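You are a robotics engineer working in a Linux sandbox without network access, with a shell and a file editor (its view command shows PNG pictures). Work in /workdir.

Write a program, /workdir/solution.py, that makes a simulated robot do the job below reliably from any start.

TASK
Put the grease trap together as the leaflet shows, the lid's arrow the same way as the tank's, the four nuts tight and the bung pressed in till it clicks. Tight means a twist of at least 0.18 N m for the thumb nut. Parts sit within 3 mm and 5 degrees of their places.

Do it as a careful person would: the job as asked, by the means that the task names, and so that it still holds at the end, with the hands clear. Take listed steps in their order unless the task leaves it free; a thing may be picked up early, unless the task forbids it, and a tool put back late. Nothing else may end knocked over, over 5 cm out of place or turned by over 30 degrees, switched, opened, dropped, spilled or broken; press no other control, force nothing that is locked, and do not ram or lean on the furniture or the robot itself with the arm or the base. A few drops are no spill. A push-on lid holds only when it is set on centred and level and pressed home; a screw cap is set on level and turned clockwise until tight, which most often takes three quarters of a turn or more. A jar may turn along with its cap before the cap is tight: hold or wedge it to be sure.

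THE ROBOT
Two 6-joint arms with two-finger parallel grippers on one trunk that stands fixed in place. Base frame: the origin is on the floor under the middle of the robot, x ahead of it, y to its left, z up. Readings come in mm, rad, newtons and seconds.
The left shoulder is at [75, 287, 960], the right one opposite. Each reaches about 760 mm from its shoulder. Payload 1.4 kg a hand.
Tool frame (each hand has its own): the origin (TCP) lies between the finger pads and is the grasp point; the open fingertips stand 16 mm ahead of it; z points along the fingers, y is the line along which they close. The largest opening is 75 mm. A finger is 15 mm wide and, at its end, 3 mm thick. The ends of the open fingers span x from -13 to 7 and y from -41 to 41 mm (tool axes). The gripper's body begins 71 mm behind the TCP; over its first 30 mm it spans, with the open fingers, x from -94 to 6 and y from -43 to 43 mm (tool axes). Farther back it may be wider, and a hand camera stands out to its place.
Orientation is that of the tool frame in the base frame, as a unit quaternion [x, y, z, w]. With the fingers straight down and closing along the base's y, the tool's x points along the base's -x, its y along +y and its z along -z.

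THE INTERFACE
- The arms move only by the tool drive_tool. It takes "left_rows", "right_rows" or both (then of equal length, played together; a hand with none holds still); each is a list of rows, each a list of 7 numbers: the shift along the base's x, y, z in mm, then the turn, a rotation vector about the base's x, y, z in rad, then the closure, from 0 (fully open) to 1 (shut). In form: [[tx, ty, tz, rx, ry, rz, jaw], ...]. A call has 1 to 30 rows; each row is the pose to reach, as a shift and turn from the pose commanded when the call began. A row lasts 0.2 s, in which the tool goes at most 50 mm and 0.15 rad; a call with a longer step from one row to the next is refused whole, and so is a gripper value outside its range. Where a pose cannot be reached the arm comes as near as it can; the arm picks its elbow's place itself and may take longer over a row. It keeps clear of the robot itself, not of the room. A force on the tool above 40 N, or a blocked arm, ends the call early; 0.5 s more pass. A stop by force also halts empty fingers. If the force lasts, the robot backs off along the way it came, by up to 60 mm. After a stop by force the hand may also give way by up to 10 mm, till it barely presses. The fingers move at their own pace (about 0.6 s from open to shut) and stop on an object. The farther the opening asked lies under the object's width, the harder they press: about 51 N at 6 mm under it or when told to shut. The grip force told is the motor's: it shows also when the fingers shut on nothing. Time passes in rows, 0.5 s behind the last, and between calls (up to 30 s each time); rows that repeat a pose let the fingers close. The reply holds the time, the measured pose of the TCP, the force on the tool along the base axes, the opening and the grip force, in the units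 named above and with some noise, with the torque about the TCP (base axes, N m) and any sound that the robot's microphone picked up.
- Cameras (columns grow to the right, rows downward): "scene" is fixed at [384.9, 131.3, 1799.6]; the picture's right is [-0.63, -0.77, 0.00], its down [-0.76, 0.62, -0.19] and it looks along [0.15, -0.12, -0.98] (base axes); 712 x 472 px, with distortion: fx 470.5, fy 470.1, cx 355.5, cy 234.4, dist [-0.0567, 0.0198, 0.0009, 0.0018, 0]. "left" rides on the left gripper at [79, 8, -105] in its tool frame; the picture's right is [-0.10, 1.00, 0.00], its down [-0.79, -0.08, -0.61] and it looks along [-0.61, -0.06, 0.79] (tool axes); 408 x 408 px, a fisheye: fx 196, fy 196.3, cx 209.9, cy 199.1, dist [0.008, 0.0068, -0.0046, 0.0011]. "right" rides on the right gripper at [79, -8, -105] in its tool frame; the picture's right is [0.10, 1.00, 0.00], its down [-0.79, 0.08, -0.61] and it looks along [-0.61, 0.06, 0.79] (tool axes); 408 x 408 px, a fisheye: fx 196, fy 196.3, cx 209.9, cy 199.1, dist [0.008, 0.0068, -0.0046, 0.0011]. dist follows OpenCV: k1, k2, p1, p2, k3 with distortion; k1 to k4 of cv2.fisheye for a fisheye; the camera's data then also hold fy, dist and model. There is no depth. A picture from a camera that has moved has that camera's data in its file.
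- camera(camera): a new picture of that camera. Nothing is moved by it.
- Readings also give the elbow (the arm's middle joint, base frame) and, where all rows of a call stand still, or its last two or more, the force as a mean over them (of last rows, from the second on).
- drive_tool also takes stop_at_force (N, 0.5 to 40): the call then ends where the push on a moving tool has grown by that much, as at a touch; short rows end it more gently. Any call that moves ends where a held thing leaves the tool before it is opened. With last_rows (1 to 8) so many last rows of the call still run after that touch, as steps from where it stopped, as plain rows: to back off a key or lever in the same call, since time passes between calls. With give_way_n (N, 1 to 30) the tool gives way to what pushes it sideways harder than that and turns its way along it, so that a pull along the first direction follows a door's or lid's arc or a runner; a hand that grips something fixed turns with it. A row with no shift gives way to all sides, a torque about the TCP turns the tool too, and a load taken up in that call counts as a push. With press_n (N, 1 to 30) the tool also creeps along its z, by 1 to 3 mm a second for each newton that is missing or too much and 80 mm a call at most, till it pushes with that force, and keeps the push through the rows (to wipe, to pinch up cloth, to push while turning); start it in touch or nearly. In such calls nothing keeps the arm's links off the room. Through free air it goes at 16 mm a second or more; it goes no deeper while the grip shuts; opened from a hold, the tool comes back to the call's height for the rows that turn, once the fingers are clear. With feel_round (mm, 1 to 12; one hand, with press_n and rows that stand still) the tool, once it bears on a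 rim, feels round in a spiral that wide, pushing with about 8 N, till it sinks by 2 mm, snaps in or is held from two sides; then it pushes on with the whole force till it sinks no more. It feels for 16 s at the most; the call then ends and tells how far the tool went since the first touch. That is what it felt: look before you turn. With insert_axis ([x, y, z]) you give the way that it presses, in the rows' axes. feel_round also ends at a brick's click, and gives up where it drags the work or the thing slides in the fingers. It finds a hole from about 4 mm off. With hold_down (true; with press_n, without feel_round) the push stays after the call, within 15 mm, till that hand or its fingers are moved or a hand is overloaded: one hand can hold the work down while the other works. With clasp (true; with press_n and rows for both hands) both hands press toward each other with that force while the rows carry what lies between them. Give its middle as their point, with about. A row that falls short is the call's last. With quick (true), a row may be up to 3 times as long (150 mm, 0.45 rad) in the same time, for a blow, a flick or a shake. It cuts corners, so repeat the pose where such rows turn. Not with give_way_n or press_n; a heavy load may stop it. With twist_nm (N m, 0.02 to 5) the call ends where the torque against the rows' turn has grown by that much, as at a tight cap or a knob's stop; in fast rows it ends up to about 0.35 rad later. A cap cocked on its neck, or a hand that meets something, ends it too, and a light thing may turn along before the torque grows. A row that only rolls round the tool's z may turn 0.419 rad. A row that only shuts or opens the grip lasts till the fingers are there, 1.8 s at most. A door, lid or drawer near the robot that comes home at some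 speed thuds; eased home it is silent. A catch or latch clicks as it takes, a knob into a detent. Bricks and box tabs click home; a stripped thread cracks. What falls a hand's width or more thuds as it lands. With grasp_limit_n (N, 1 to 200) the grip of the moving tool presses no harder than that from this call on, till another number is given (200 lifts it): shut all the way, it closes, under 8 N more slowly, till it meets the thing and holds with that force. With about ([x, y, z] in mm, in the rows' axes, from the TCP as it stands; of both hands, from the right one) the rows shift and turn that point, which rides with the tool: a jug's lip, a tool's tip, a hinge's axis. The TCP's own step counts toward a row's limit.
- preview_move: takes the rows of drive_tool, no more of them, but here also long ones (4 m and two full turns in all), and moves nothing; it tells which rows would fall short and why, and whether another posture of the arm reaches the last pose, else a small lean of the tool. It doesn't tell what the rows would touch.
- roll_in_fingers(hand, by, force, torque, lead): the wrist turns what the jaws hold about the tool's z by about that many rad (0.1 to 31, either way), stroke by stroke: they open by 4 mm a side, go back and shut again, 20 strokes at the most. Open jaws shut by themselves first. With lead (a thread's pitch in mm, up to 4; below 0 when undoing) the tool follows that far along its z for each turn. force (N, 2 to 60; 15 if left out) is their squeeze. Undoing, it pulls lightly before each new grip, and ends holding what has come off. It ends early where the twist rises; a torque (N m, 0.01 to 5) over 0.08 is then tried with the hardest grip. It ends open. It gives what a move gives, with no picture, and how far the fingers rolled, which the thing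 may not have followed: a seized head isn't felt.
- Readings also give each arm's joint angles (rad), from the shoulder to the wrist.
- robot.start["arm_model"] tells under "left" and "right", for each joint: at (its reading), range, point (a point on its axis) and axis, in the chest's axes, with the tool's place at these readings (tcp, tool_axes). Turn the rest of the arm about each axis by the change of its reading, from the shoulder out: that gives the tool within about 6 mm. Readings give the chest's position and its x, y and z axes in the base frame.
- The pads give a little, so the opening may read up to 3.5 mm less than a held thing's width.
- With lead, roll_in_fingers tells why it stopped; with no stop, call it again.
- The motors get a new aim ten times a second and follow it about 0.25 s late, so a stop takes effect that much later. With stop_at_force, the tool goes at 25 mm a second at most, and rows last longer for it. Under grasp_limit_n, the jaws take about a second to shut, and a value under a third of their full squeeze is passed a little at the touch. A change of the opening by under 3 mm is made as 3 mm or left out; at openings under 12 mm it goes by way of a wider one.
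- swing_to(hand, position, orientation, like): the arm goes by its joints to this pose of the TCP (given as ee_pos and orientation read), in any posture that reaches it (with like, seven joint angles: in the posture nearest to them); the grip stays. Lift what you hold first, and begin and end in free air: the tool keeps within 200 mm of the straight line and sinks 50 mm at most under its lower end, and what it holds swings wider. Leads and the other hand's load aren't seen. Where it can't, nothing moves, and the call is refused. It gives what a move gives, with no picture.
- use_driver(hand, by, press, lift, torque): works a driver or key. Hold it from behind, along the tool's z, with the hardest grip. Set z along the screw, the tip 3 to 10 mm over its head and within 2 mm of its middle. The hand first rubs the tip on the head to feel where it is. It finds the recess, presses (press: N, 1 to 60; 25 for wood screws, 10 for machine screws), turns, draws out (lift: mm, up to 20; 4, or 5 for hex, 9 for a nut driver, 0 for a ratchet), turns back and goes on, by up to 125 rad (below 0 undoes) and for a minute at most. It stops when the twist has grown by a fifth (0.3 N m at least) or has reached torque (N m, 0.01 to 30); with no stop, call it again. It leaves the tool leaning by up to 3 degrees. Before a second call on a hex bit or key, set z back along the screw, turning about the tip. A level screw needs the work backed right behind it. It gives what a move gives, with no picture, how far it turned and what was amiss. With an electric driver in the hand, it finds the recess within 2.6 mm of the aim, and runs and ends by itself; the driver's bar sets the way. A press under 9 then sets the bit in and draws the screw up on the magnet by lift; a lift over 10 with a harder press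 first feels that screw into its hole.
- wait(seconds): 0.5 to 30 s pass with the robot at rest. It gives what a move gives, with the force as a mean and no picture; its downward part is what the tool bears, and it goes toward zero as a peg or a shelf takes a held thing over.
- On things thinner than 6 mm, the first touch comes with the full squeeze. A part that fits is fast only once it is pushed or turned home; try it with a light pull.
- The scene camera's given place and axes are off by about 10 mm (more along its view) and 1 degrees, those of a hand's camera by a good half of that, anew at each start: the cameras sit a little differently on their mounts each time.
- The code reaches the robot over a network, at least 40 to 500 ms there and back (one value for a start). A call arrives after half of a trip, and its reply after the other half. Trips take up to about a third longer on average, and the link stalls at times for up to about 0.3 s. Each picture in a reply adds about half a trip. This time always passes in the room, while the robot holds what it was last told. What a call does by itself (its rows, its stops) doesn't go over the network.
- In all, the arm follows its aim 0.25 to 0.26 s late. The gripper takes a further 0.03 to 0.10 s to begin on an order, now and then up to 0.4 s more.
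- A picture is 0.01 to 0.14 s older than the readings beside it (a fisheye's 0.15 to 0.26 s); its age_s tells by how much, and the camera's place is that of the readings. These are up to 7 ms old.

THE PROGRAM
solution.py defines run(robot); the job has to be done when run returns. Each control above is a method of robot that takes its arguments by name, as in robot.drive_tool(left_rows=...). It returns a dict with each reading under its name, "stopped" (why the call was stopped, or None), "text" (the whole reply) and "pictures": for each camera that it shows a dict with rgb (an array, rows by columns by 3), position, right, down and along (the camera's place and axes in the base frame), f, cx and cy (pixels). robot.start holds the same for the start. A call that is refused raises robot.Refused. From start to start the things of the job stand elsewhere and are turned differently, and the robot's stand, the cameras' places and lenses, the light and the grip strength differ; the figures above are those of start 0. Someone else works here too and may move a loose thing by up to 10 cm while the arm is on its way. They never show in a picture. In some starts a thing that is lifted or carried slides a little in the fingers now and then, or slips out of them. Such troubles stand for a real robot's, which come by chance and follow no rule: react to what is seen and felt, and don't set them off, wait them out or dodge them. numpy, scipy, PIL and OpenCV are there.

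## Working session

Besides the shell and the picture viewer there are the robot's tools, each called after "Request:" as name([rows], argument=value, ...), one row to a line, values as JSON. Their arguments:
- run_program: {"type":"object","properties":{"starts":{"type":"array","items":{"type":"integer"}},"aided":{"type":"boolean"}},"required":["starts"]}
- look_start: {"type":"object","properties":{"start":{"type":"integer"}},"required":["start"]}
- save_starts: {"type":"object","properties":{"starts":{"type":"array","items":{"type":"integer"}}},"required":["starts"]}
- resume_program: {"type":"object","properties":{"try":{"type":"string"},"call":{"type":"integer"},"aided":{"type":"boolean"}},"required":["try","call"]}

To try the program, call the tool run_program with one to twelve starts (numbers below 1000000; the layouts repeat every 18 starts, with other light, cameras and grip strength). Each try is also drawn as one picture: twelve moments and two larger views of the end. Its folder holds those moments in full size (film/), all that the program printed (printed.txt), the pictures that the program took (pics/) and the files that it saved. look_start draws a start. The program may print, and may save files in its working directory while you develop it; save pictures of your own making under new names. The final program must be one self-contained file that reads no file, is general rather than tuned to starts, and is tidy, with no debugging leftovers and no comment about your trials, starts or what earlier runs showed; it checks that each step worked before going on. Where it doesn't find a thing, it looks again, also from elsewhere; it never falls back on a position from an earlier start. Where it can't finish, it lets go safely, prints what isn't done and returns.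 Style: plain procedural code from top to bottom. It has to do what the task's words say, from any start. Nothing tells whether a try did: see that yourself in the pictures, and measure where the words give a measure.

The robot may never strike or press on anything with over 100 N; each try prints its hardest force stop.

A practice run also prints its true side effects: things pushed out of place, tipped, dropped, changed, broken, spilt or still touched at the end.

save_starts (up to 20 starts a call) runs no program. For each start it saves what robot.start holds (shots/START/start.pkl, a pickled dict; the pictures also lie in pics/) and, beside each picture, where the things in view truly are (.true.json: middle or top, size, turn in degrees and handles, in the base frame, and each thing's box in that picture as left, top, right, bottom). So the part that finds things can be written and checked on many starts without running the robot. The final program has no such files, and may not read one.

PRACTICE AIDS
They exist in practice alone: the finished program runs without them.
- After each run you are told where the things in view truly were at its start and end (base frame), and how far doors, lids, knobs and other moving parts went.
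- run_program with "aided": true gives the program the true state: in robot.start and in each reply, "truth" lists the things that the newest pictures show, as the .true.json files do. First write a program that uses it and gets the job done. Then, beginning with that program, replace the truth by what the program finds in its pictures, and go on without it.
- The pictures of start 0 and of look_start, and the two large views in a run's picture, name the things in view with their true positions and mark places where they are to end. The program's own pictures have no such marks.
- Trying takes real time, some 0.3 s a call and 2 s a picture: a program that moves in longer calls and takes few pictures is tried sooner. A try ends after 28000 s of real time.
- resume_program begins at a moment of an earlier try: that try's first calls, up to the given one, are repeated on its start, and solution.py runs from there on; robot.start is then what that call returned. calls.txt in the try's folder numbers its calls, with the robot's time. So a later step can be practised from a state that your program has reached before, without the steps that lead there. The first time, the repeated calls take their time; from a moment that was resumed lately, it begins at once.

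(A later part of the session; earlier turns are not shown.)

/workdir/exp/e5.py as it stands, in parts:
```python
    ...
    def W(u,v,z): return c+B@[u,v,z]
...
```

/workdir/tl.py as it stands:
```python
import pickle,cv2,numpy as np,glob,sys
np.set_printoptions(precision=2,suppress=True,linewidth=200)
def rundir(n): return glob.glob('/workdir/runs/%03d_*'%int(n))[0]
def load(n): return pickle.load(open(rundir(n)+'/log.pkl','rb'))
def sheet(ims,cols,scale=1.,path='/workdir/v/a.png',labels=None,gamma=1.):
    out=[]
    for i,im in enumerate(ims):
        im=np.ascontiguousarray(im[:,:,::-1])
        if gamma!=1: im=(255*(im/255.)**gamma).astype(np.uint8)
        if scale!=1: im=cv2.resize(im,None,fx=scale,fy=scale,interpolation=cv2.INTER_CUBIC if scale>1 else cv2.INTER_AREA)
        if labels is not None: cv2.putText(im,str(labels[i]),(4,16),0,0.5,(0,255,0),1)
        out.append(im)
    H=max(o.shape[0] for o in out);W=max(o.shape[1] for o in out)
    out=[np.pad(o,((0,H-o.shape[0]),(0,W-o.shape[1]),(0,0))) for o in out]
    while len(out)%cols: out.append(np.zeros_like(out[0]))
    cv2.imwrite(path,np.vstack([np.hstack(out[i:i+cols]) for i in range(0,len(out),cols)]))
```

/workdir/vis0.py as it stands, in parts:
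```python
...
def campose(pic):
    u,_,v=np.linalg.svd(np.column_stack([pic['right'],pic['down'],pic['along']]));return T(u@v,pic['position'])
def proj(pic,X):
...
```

View /workdir/v/a.png

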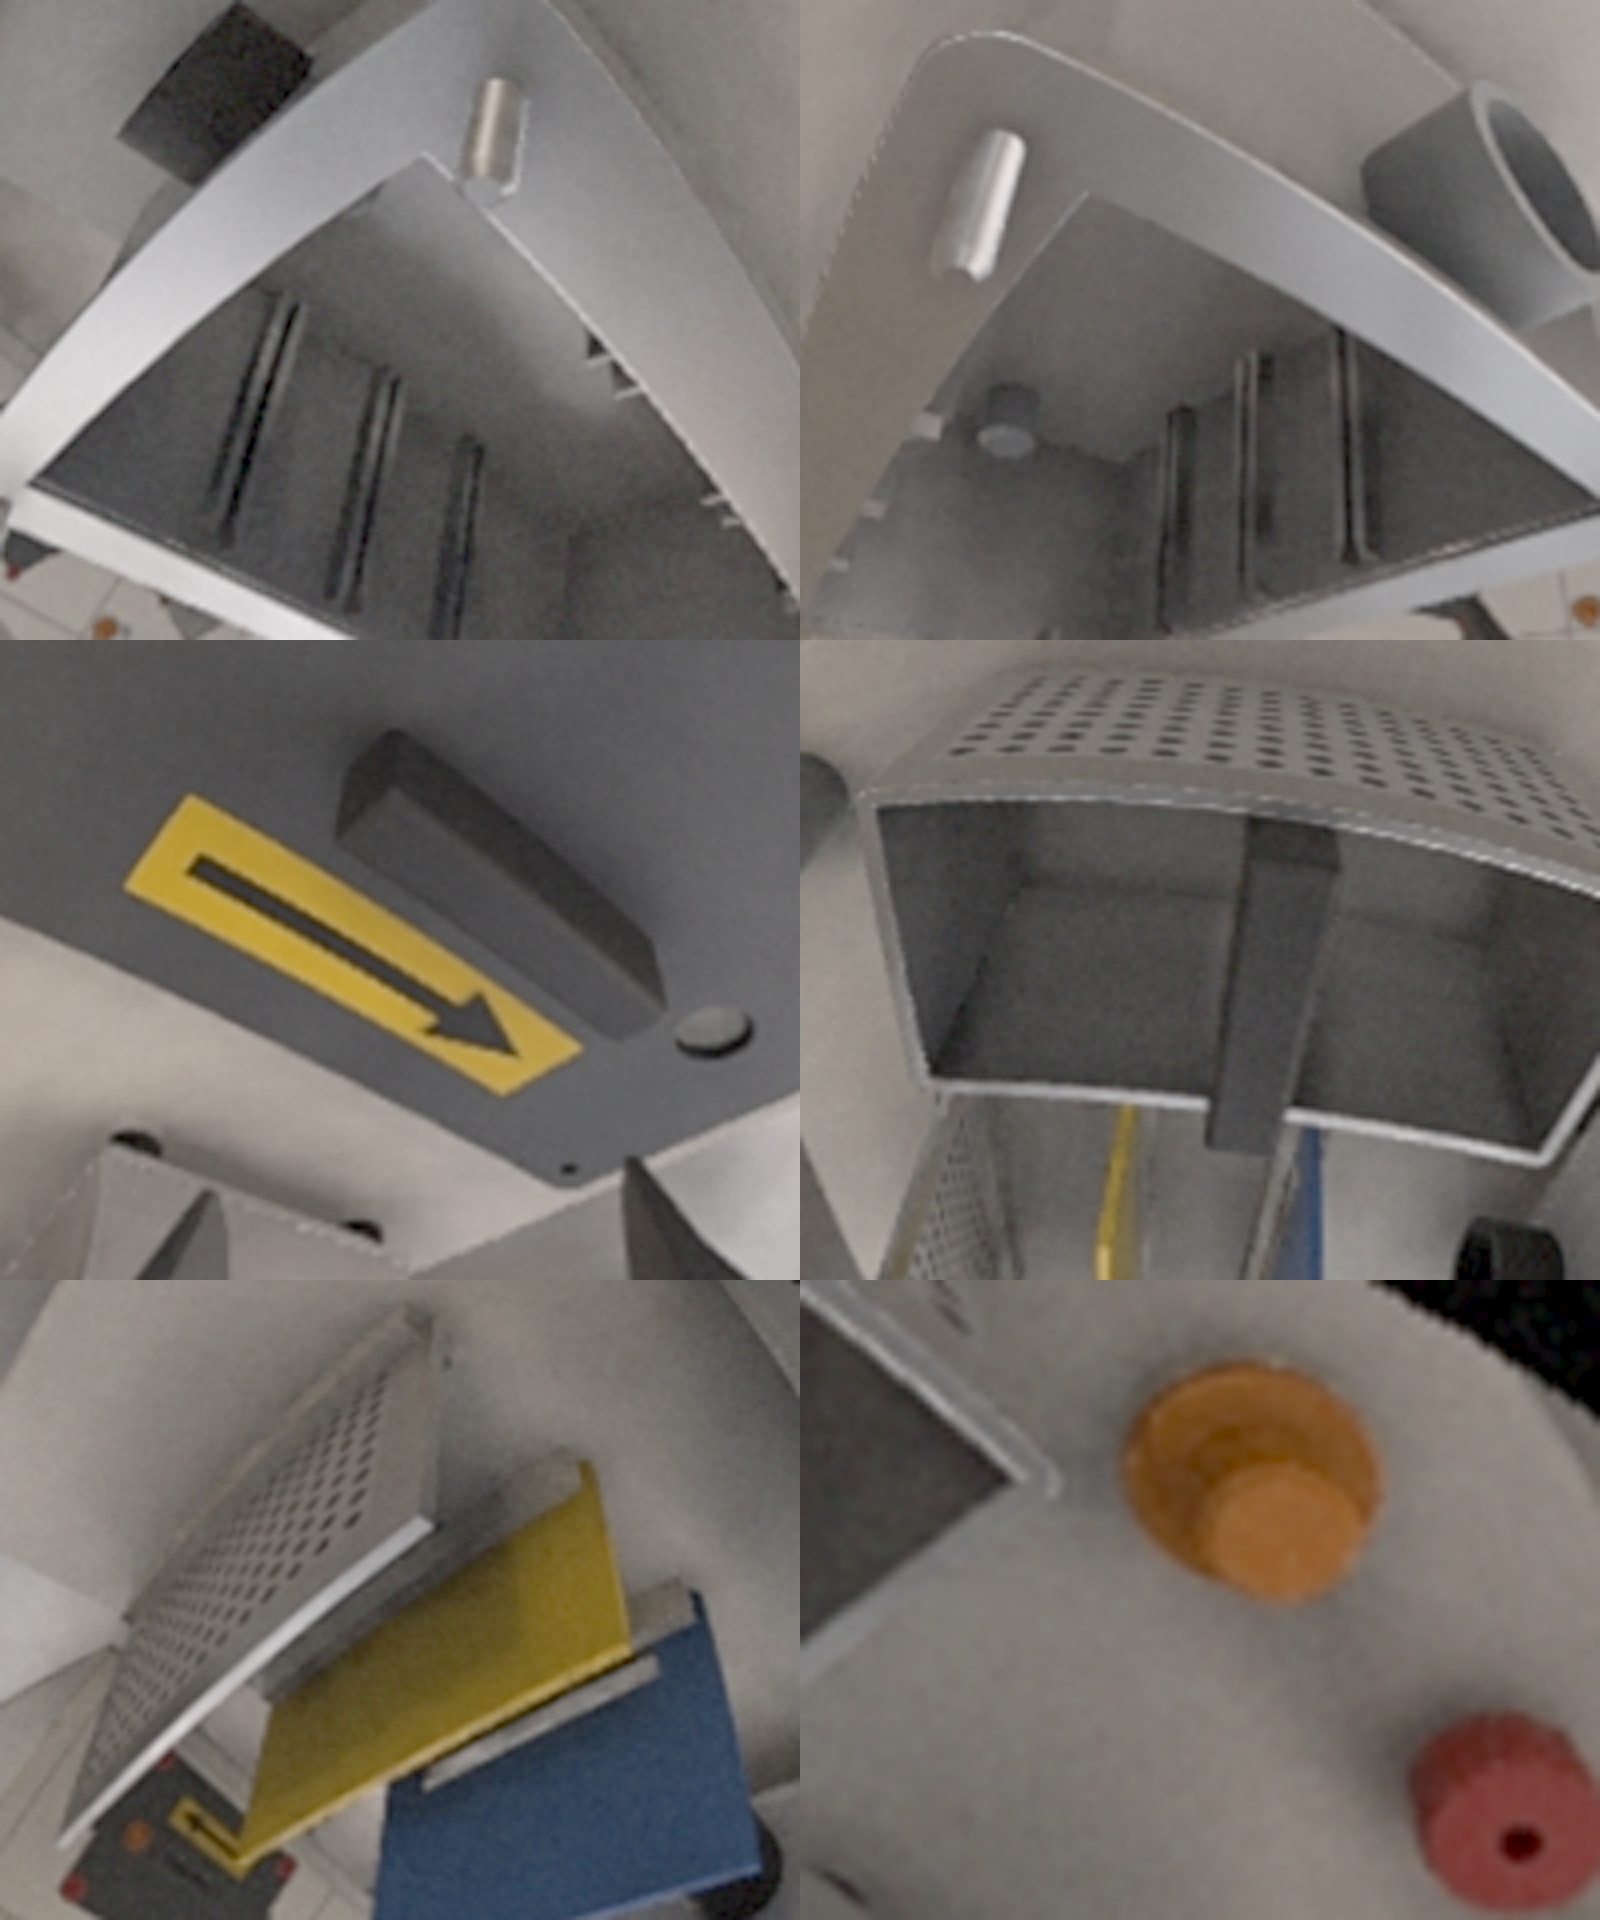

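```bash
mkdir -p /workdir/src; cd /workdir/src; cat > a_math.py <<'E'
"""Assembles the grease trap: screen, baffle, weir, strainer, pipe, lid, four thumb nuts, bung.

Lengths are in mm, angles in rad, poses are 4 x 4 matrices.  Every thing is found by fitting the
edges of its known shape to the pictures.  One Kalman filter holds the poses of the things and the
errors of the arms and cameras, so each picture also makes the next move more exact.
"""
import cv2
import numpy as np
from scipy.ndimage import gaussian_filter1d
from scipy.spatial import ConvexHull
from scipy.spatial.transform import Rotation

DEG = np.pi / 180
UP = np.array([0., 0., 1.])
RANDOM = np.random.default_rng(1)


# ---------------------------------------------------------------- poses

def rot_x(a):
    c, s = np.cos(a), np.sin(a)
    return np.array([[1, 0, 0], [0, c, -s], [0, s, c]])


def rot_y(a):
    c, s = np.cos(a), np.sin(a)
    return np.array([[c, 0, s], [0, 1, 0], [-s, 0, c]])


def rot_z(a):
    c, s = np.cos(a), np.sin(a)
    return np.array([[c, -s, 0], [s, c, 0], [0, 0, 1]])


def pose(p=(0, 0, 0), R=np.eye(3)):
    M = np.eye(4)
    M[:3, :3], M[:3, 3] = R, p
    return M


def inverse(M):
    return pose(-M[:3, :3].T @ M[:3, 3], M[:3, :3].T)


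def apply(M, points):
    return np.asarray(points, float) @ M[:3, :3].T + M[:3, 3]


def nudge(v):
    """The pose that shifts by v[:3] and turns by the rotation vector v[3:]."""
    return pose(v[:3], cv2.Rodrigues(np.array(v[3:6], float))[0])


def turn_vector(R):
    return Rotation.from_matrix(R).as_rotvec()


def between(A, B):
    """The nudge, in the axes of A, that takes A to B."""
    M = inverse(A) @ B
    return np.r_[M[:3, 3], turn_vector(M[:3, :3])]


def unit(v):
    return v / (np.linalg.norm(v, axis=-1, keepdims=True) + 1e-12)


def heading(v):
    return np.arctan2(v[1], v[0])


def wrap(a):
    return (a + np.pi) % (2 * np.pi) - np.pi

E
cat > b_shapes.py <<'E'

# ---------------------------------------------------------------- shapes
# A shape has edge samples, to be found in pictures, and convex solids, which hide and obstruct.
# Sample columns: point, tangent, normals of both faces, widths of both faces, length, kind, colour.

SHARP, SMOOTH, PRINTED = 0, 1, 2
ANY, RED, ORANGE = (0, 0, 0), (1, -.6, -.4), (.8, 0, -.8)
YELLOW, BLUE, DARK = (.5, .5, -1), (-1, 0, 1), (-.58, -.58, -.58)


def edge(a, b, n1, n2, w1, w2, kind, colour):
    length = np.linalg.norm(b - a)
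    count = int(length / 2.03) + 1
    points = a + np.outer((np.arange(count) + .5) / count, b - a)
    rest = np.r_[(b - a) / length, n1, n2, w1, w2, length / count, kind, colour]
    return np.hstack([points, np.tile(rest, (count, 1))])


def rectangle(x0, x1, y0, y1, radius=0):
    corners = []
    for k, (x, y) in enumerate([(x1 - radius, y1 - radius), (x0 + radius, y1 - radius),
                                (x0 + radius, y0 + radius), (x1 - radius, y0 + radius)]):
        for a in (k + np.linspace(0, 1, 6 if radius else 1)) * np.pi / 2:
            corners.append((x + radius * np.cos(a), y + radius * np.sin(a)))
    return np.array(corners)


def circle(radius, x=0, y=0, sides=28):
    a = np.arange(sides) * 2 * np.pi / sides
    return np.c_[x + radius * np.cos(a), y + radius * np.sin(a)]


def outline_edges(outline, z0, z1, colour=ANY, top=True, bottom=True, upright=True, rim=99):
    """Edges of an upright prism; a clockwise outline is a hole, and z0 == z1 is a printed mark."""
    ring = np.c_[outline, np.zeros(len(outline))]
    along = np.roll(ring, -1, 0) - ring
    size = np.linalg.norm(along, axis=1)
    out = np.cross(unit(along), UP)
    rim = min(rim, np.ptp(outline, axis=0).min())
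    parts = []
    for k, a in enumerate(ring):
        b = a + along[k]
        if top:
            kind = PRINTED if z0 == z1 else SHARP
            parts.append(edge(a + z1 * UP, b + z1 * UP, UP, out[k], rim, z1 - z0, kind, colour))
        if bottom and z1 > z0:
            parts.append(edge(a + z0 * UP, b + z0 * UP, -UP, out[k], rim, z1 - z0, SHARP, colour))
        if upright and z1 > z0:
            kind = SMOOTH if out[k] @ out[k - 1] > .8 else SHARP
            parts.append(edge(a + z0 * UP, a + z1 * UP, out[k - 1], out[k], size[k - 1], size[k], kind, colour))
    return np.vstack(parts)


def hull(points):
    planes = ConvexHull(points).equations
    return planes[np.unique(planes.round(4), axis=0, return_index=True)[1]]


def block(outline, z0, z1):
    return hull([(x, y, z) for x, y in outline for z in (z0, z1)])


def shape(edges=(), solids=()):
    return {"edges": np.vstack([np.zeros((0, 19)), *edges]), "solids": list(solids)}


def prism(outline, z0, z1, colour=ANY, **which):
    return shape([outline_edges(outline, z0, z1, colour, **which)],
                 [block(outline[::2] if len(outline) > 20 else outline, z0, z1)])


def mark(outline, z, colour=ANY):
    return shape([outline_edges(outline, z, z, colour)])


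def rim(outline, z0, z1, width=99):
    return shape([outline_edges(outline[::-1], z0, z1, bottom=False, upright=False, rim=width)])


def walls(x0, y0, x1, y1, z0, z1):
    """Four solids that leave the middle, 2 * x0 by 2 * y0, free."""
    return shape(solids=[block(rectangle(*r), z0, z1) for r in
                         [(x0, x1, -y1, y1), (-x1, -x0, -y1, y1), (-x1, x1, y0, y1), (-x1, x1, -y1, -y0)]])


def placed(M, part):
    edges, R = part["edges"].copy(), M[:3, :3]
    edges[:, :12] = (edges[:, :12].reshape(-1, 3) @ R.T).reshape(-1, 12)
    edges[:, :3] += M[:3, 3]
    return shape([edges], [planes @ inverse(M) for planes in part["solids"]])


def joined(*parts):
    return shape([p["edges"] for p in parts], [s for p in parts for s in p["solids"]])

E
cat > c_vision.py <<'E'

# ---------------------------------------------------------------- edges in pictures

def camera_pose(picture):
    u, _, v = np.linalg.svd(np.column_stack([picture["right"], picture["down"], picture["along"]]))
    return pose(picture["position"], u @ v)


def project(picture, X):
    """Pixels of points given in the camera's frame."""
    k = picture["dist"]
    if picture.get("model") == "fisheye":
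        r = np.hypot(X[..., 0], X[..., 1]) + 1e-9
        t = np.arctan2(r, X[..., 2])
        s = t * np.polyval([k[3], k[2], k[1], k[0], 1], t * t) / r
        x, y = X[..., 0] * s, X[..., 1] * s
    else:
        a, b = X[..., 0] / X[..., 2], X[..., 1] / X[..., 2]
        r2 = a * a + b * b
        s = np.polyval([k[4], k[1], k[0], 1], r2)
        x = a * s + 2 * k[2] * a * b + k[3] * (r2 + 2 * a * a)
        y = b * s + k[2] * (r2 + 2 * b * b) + 2 * k[3] * a * b
    return np.stack([picture["cx"] + picture["f"] * x, picture["cy"] + picture["fy"] * y], -1)


def hidden(points, solids, margin):
    """Which points (camera frame) lie behind one of the solids, grown by the margin."""
    if not solids or not len(points):
        return np.zeros(len(points), bool)
    planes = np.vstack(solids)
    first = np.cumsum([0] + [len(s) for s in solids[:-1]])
    slope = points @ planes[:, :3].T + 1e-9
    t = (margin - planes[:, 3]) / slope
    enter = np.maximum.reduceat(np.where(slope < 0, t, 0), first, axis=1)
    leave = np.minimum.reduceat(np.where(slope > 0, t, 1), first, axis=1)
    return (enter < leave).any(1)


def in_picture(picture, X, uv, border=6):
    height, width = picture["rgb"].shape[:2]
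    inside = (uv > border).all(-1) & (uv < (width - border, height - border)).all(-1)
    if picture.get("model") == "fisheye":
        return inside & (np.hypot(uv[..., 0] - picture["cx"], uv[..., 1] - picture["cy"]) < 208)
    return inside & (X[..., 2] > 0)


def visible_samples(picture, part, M, blockers, spacing=3.):
    """The samples of a shape at pose M (camera frame) that should show, about `spacing` pixels apart."""
    seen = placed(M, part)
    e = seen["edges"]
    X, kind = e[:, :3], e[:, 15]
    sight, scale = -unit(X), picture["f"] / np.linalg.norm(X, axis=1)
    face1, face2 = (sight * e[:, 6:9]).sum(1), (sight * e[:, 9:12]).sum(1)
    contour = np.where(kind == PRINTED, face1 > .08, face1 * face2 < 0)
    crease = (kind == SHARP) & (np.minimum(face1 * e[:, 12], face2 * e[:, 13]) * scale > 2.5)
    uv = project(picture, X)
    step = (project(picture, X + .1 * e[:, 3:6]) - uv) * 10
    pixels = np.linalg.norm(step, axis=1) * e[:, 14]
    ids = np.flatnonzero((contour | crease) & in_picture(picture, X, uv))
    ids = ids[np.diff(np.floor(np.cumsum(pixels[ids]) / spacing), prepend=0) > 0]
    ids = ids[~hidden(X[ids], seen["solids"], -.25)]
    ids = ids[~hidden(X[ids], blockers, 0)]
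    normal = unit(step[ids]) @ [[0, 1], [-1, 0]]
    outward = np.where(kind[ids, None] == PRINTED, 0, e[ids, 6:9]) + e[ids, 9:12]
    normal *= np.sign(((project(picture, X[ids] + .1 * outward) - uv[ids]) * normal).sum(1) + 1e-12)[:, None]
    jacobian = np.stack([((project(picture, apply(M @ nudge(d), part["edges"][ids, :3])) - uv[ids]) * normal).sum(1)
                         for d in np.eye(6) * 1e-4], 1) * 1e4
    return {"ids": ids, "uv": uv[ids], "normal": normal, "jacobian": jacobian,
            "colour": e[ids, 16:19] * contour[ids, None], "weight": np.where(contour[ids], 1, .6)}


def edge_peaks(picture, samples, reach):
    """Offsets (pixels) and strengths of the edges that cross each sample's normal."""
    if "float" not in picture:
        picture["float"] = picture["rgb"].astype(np.float32)
    r = np.arange(-reach - 3, reach + 3.01, .5)
    normal = samples["normal"][:, None]
    line = samples["uv"][:, None] + r[:, None] * normal
    profile = 0
    for k in (-1.6, -.55, .55, 1.6):
        at = (line + k * normal @ [[0, 1], [-1, 0]]).astype(np.float32)
        profile = profile + cv2.remap(picture["float"], at, None, cv2.INTER_LINEAR, borderMode=cv2.BORDER_REPLICATE) / 4
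    slope = gaussian_filter1d(profile, 1.3, axis=1, order=1) * 2
    signed = np.maximum(-(slope * samples["colour"][:, None]).sum(2), 0)
    e = np.where(samples["colour"].any(1)[:, None], signed, np.linalg.norm(slope, axis=2))
    before, here, after = e[:, 5:-7], e[:, 6:-6], e[:, 7:-5]
    peak = (here > before) & (here >= after)
    offset = r[6:-6] + np.where(peak, .25 * (after - before) / (2 * here - before - after + 1e-6), 0)
    strongest = cv2.dilate(e, np.ones((1, 17), np.uint8))[:, 6:-6]
    strength = peak * here ** 2 / (here ** 2 + 5. ** 2) * np.sqrt(here / (strongest + 1e-6))
    order = np.argsort(-strength, axis=1)[:, :3 + reach // 2]
    return np.take_along_axis(offset, order, 1), np.take_along_axis(strength, order, 1)


def edge_odds(offset, strength, shift, blur, reach):
    """How much likelier than clutter each peak is for a sample that lies `shift` along its normal."""
    clutter = (strength.sum(-1, keepdims=True) + 1) / (2 * reach + 6)
    return strength * np.exp(-.5 * ((offset - shift) / blur) ** 2) / (2.5 * blur * clutter)


def search_edges(picture, samples, mean, cov):
    """Tries many nudges around the expected one and gives the best few that differ."""
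    J = samples["jacobian"]
    spread = np.sqrt(np.quantile(((J @ cov) * J).sum(1), .8))
    reach = int(np.clip(3.5 * spread + 3, 5, 60))
    offset, strength = edge_peaks(picture, samples, reach)
    grid = np.arange(-reach, reach + .01, .5)
    prior, metric, worth = np.linalg.inv(cov), J.T @ J / len(J), min(.3, 60 / len(J))
    tries = mean + np.vstack([np.zeros(6), RANDOM.multivariate_normal(np.zeros(6), 1.5 * cov, 3000)])
    blur = max(spread / 4, 1.2)
    for level in range(12):
        odds = edge_odds(offset[:, None], strength[:, None], grid[None, :, None], blur, reach).sum(2)
        table = np.pad(np.log(.4 + odds) * samples["weight"][:, None], ((0, 0), (1, 1)), constant_values=-.5)
        cells = np.clip(np.rint(2 * (tries @ J.T + reach)).astype(int) + 1, 0, len(grid) + 1)
        score = worth * table[np.arange(len(J)), cells].sum(1) - .5 * (((tries - mean) @ prior) * (tries - mean)).sum(1)
        order, best = np.argsort(-score)[:600], []
        while len(order) and len(best) < 12:
            best.append(tries[order[0]])
            apart = tries[order] - best[-1]
            order = order[((apart @ metric) * apart).sum(1) > (1.2 * blur) ** 2]
        if blur <= 1.2 and level >= 2:
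            break
        local = np.linalg.inv(prior + metric / (.6 * blur) ** 2)
        steps = RANDOM.multivariate_normal(np.zeros(6), local, 120) * np.linspace(0, 1.3, 120)[:, None]
        tries = (np.array(best)[:, None] + steps).reshape(-1, 6)
        blur = max(blur * .75, 1.2)
    return best[:4]


def refine_edges(picture, part, expected, M, prior, blockers):
    """Settles the pose M on the nearest edges; None if too little of the shape shows."""
    for blurs in ((1.6, 1.3, 1.1, 1.), (.9, .8, .7, .7, .7)):
        samples = visible_samples(picture, part, M, blockers)
        J, step = samples["jacobian"], np.zeros(6)
        if len(J) < 8:
            return None
        offset, strength = edge_peaks(picture, samples, 5)
        worth, away = min(.3, 60 / len(J)), between(expected, M)
        for blur in blurs:
            odds = edge_odds(offset, strength, (J @ step)[:, None], blur, 5)
            match = odds.sum(1) / (.4 + odds.sum(1))
            target = (odds * offset).sum(1) / (odds.sum(1) + 1e-9)
            weight = match * samples["weight"] * worth / .5 ** 2
            information = (J.T * weight) @ J
            pull = (J.T * weight) @ target
            step = np.linalg.solve(information + prior, pull - prior @ away)
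        M = M @ nudge(step)
    away = between(expected, M)
    return {"pose": M, "information": information, "pull": pull - information @ step, "count": len(J),
            "match": np.average(match, weights=samples["weight"]), "samples": samples,
            "residual": target - J @ step, "matches": match,
            "score": worth * np.log(.4 + odds.sum(1)) @ samples["weight"] - .5 * away @ prior @ away}


def fit_shape(picture, part, expected, cov, blockers):
    """Finds a shape near its expected pose (camera frame); cov is that of a nudge in its own axes."""
    samples = visible_samples(picture, part, expected, blockers, 4.)
    if len(samples["ids"]) < 8:
        return None
    prior = np.linalg.inv(cov)
    fits = [refine_edges(picture, part, expected, expected @ nudge(v), prior, blockers)
            for v in search_edges(picture, samples, np.zeros(6), cov)]
    return max(filter(None, fits), key=lambda fit: fit["score"], default=None)

E
cd ..; cat > lib.py <<'E'
import glob as _g, sys as _s
for _f in sorted(_g.glob('/workdir/src/[a-c]_*.py')): exec(compile(open(_f).read(),_f,'exec'))
from tl import load,sheet,rundir
def draw(pic,items,s=2,gamma=.75,crop=None):
    im=cv2.resize((255*(pic['rgb']/255.)**gamma).astype(np.uint8),None,fx=s,fy=s,interpolation=cv2.INTER_CUBIC)
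    for uv,col in items:
        for i,p in enumerate(uv):
            c=col if isinstance(col,tuple) else ((0,255,0) if col[i]>.5 else (255,0,0))
            cv2.circle(im,tuple(int(v*16) for v in (p+.5)*s-.5),10 if s<4 else 16,c,-1,cv2.LINE_AA,4)
    if crop: im=im[crop[1]*s:(crop[1]+crop[3])*s,crop[0]*s:(crop[0]+crop[2])*s]
    return im
def truth_pose(l,name,k=0,z=752.):
    t=[t for t in l['truth'] if name in t['name']][k]
    return pose(t['centre'][:2]+[z],rot_z(t['yaw']*DEG))
def adj(M):
    R,p=M[:3,:3],M[:3,3];A=np.zeros((6,6));A[:3,:3]=A[3:,3:]=R;A[:3,3:]=np.cross(p,R.T).T;return A
def ortho(pic,M,o,ex,ey,w,h,s):
    a,b=np.meshgrid(np.arange(0,w,1/s),np.arange(0,h,1/s))
    P=np.array(o)+a[...,None]*np.array(ex)+b[...,None]*np.array(ey)
    uv=project(pic,apply(M,P)).astype(np.float32)
    return cv2.remap(pic['rgb'],uv[...,0],uv[...,1],cv2.INTER_CUBIC)
E
cat > s2.py <<'E'
from lib import *
import time,pickle
def tank0():
    return joined(shape([outline_edges(rectangle(-122,122,-86,86,10),111.5,114.5,rim=15,upright=False)]),rim(rectangle(-107,107,-62,62),14,114.5,15),
      walls(107,62,122,86,111.5,114.5),walls(107,62,110,65,5,112),shape([outline_edges(rectangle(-110,110,-65,65),5,111.5,top=False)]),
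      *[prism(circle(3,x,y,16),114.5,131.5) for x in(-108,108) for y in(-74,74)])
K=joined(tank0(),*[prism(circle(14,x,-147),0,18,RED) for x in(-125,-65,-5,55)])
def grip(op):
    return [hull([(x,s*y,z) for x,y,z in [(9,op/2-2,18),(-15,op/2-2,18),(9,op/2+6,18),(-15,op/2+6,18),(9,op/2-2,-71),(-94,op/2-2,-71),(9,op/2+25,-71),(-94,op/2+25,-71)]]) for s in(1,-1)]+[block(rectangle(-100,10,-50,50),-200,-65)]
if __name__=='__main__':
  out={};ims=[]
  for run,idx in [(9,[5,6,7,8,9,10,17,29]),(5,[2,3,4,7,21,22,30]),(3,[8])]:
    L=load(run)
    for i in idx:
        l=L[i];pic=l['pic'];h=l['cam'];C=camera_pose(pic);tool=pose(l['read'][h+'_ee_pos'],Rotation.from_quat(l['read'][h+'_orientation']).as_matrix())
        try: W=truth_pose(l,'tank')
        except: continue
        M=inverse(C)@W;A=adj(inverse(M));cov=A@np.diag([8,8,8,.04,.04,.04])**2@A.T
        bl=[p@inverse(tool)@C for p in grip(l['read'][h+'_opening'])]
        t=time.time();f=fit_shape(pic,K,M,cov,bl)
        print(run,i,f['count'],round(f['match'],2),round(f['score'],1),between(C,W@inverse(f['pose']))*[1,1,1,57.3,57.3,57.3],round(time.time()-t,2))
        ims.append(draw(pic,[(f['samples']['uv'],f['matches'])],s=1 if 0 else 2,crop=(0,0,408,260)))
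  sheet(ims,4,.6)
E
python3 s2.py
```

```text
9 5 438 0.83 56.6 [ 9.1  -7.54 -5.58 -5.6   0.04 -0.72] 0.36
9 6 489 0.86 58.6 [12.03  5.2  -7.11 -3.78 -0.56 -1.01] 0.55
9 7 596 0.77 45.0 [13.92  3.09 -1.46 -3.76 -1.04 -3.18] 0.52
9 8 501 0.82 53.8 [10.69  4.33 -0.16 -3.04 -1.1  -4.12] 0.38
9 9 474 0.7 30.2 [11.23 -0.93 -4.34 -4.58 -0.72 -2.89] 0.17
9 10 262 0.71 31.6 [-8.35  4.03 -5.17 -3.8   2.91 -1.28] 0.12
9 17 256 0.75 42.7 [  4.22 -10.48  -4.13  -5.08  -0.9   -1.24] 0.09
9 29 522 0.72 32.2 [ 9.17  6.23 -5.33  2.01 -0.12 -3.74] 0.34
5 2 419 0.78 46.0 [-11.85  -1.26   3.82  -2.44   3.54   0.19] 0.14
5 3 464 0.78 46.1 [-11.31  -1.57   4.75  -2.44   3.41   0.16] 0.13
5 4 301 0.88 62.6 [-10.32  -0.14   4.56  -2.29   3.13  -0.15] 0.16
5 7 424 0.86 61.6 [-8.65 -0.56  6.22 -2.4   3.33 -0.11] 0.24
5 21 478 0.83 53.8 [ 5.77 -7.25 -1.83 -0.23 -1.88 -0.7 ] 0.16
5 22 495 0.66 24.5 [  9.98 -14.45  -1.92  -2.66  -2.85  -1.47] 0.19
5 30 504 0.83 61.3 [ 8.73 -6.19 -2.12  1.23 -2.76 -0.69] 0.24
3 8 515 0.79 51.2 [ 3.4   4.01 -5.67  1.33  0.79 -0.57] 0.36
```

View /workdir/v/a.png

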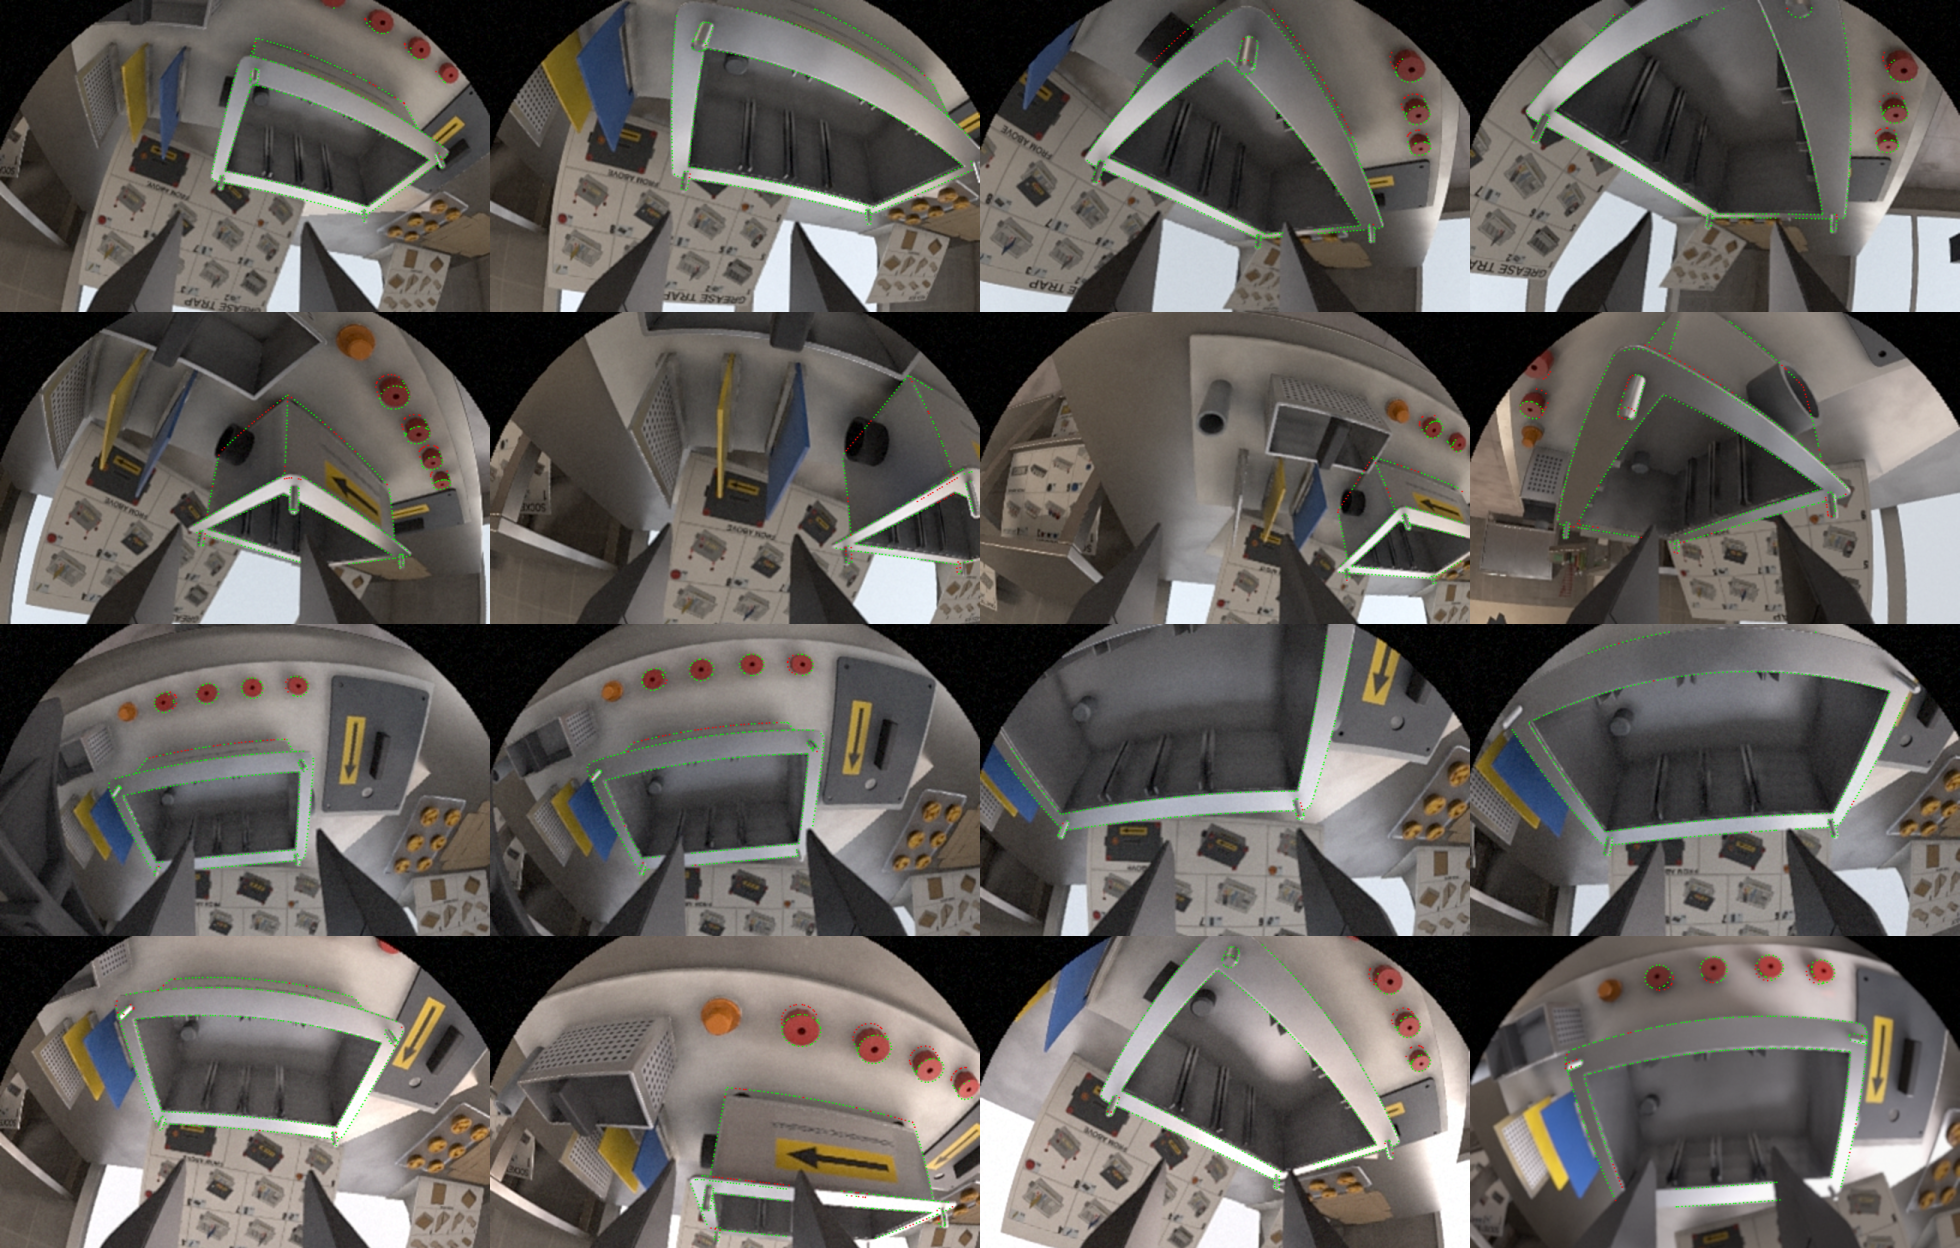

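```bash
cd /workdir; cat > s3.py <<'E'
from s2 import *
def getM(run,i,K=K):
    l=load(run)[i];pic=l['pic'];h=l['cam'];C=camera_pose(pic);tool=pose(l['read'][h+'_ee_pos'],Rotation.from_quat(l['read'][h+'_orientation']).as_matrix())
    W=truth_pose(l,'tank');M=inverse(C)@W;A=adj(inverse(M));cov=A@np.diag([8,8,8,.04,.04,.04])**2@A.T
    bl=[p@inverse(tool)@C for p in grip(l['read'][h+'_opening'])]
    return pic,fit_shape(pic,K,M,cov,bl)['pose']
def og(pic,M,o,ex,ey,w,h,s,g=.6):
    im=ortho(pic,M,o,ex,ey,w,h,s);im=(255*(im/255.)**g).astype(np.uint8)
    a0=np.dot(o,ex);b0=np.dot(o,ey)
    for a in np.arange(np.ceil(a0/20)*20,a0+w,20):
        x=int((a-a0)*s);cv2.line(im,(x,0),(x,8),(255,0,0));cv2.putText(im,str(int(a*np.sum(ex))),(x-10,20),0,.4,(255,0,0));im[::6,x]=(255,0,0)
    for b in np.arange(np.ceil(b0/20)*20,b0+h,20):
        y=int((b-b0)*s);cv2.putText(im,str(int(b*np.sum(ey))),(2,y+4),0,.4,(255,0,0));im[y,::6]=(255,0,0)
    return im
if __name__=='__main__':
  ims=[]
  p,M=getM(5,22);ims.append(og(p,M,[-130,-65,140],[1,0,0],[0,0,-1],260,150,3))
  p,M=getM(9,6);ims.append(og(p,M,[-130,56,140],[1,0,0],[0,0,-1],260,150,3,.45))
  p,M=getM(5,3);ims.append(og(p,M,[-360,-175,4],[0,1,0],[1,0,0],260,200,3))
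  p,M=getM(9,8);ims.append(og(p,M,[-130,56,140],[1,0,0],[0,0,-1],260,150,3,.45))
  sheet(ims,2)
E
python3 s3.py
```

```text
(no output)
```

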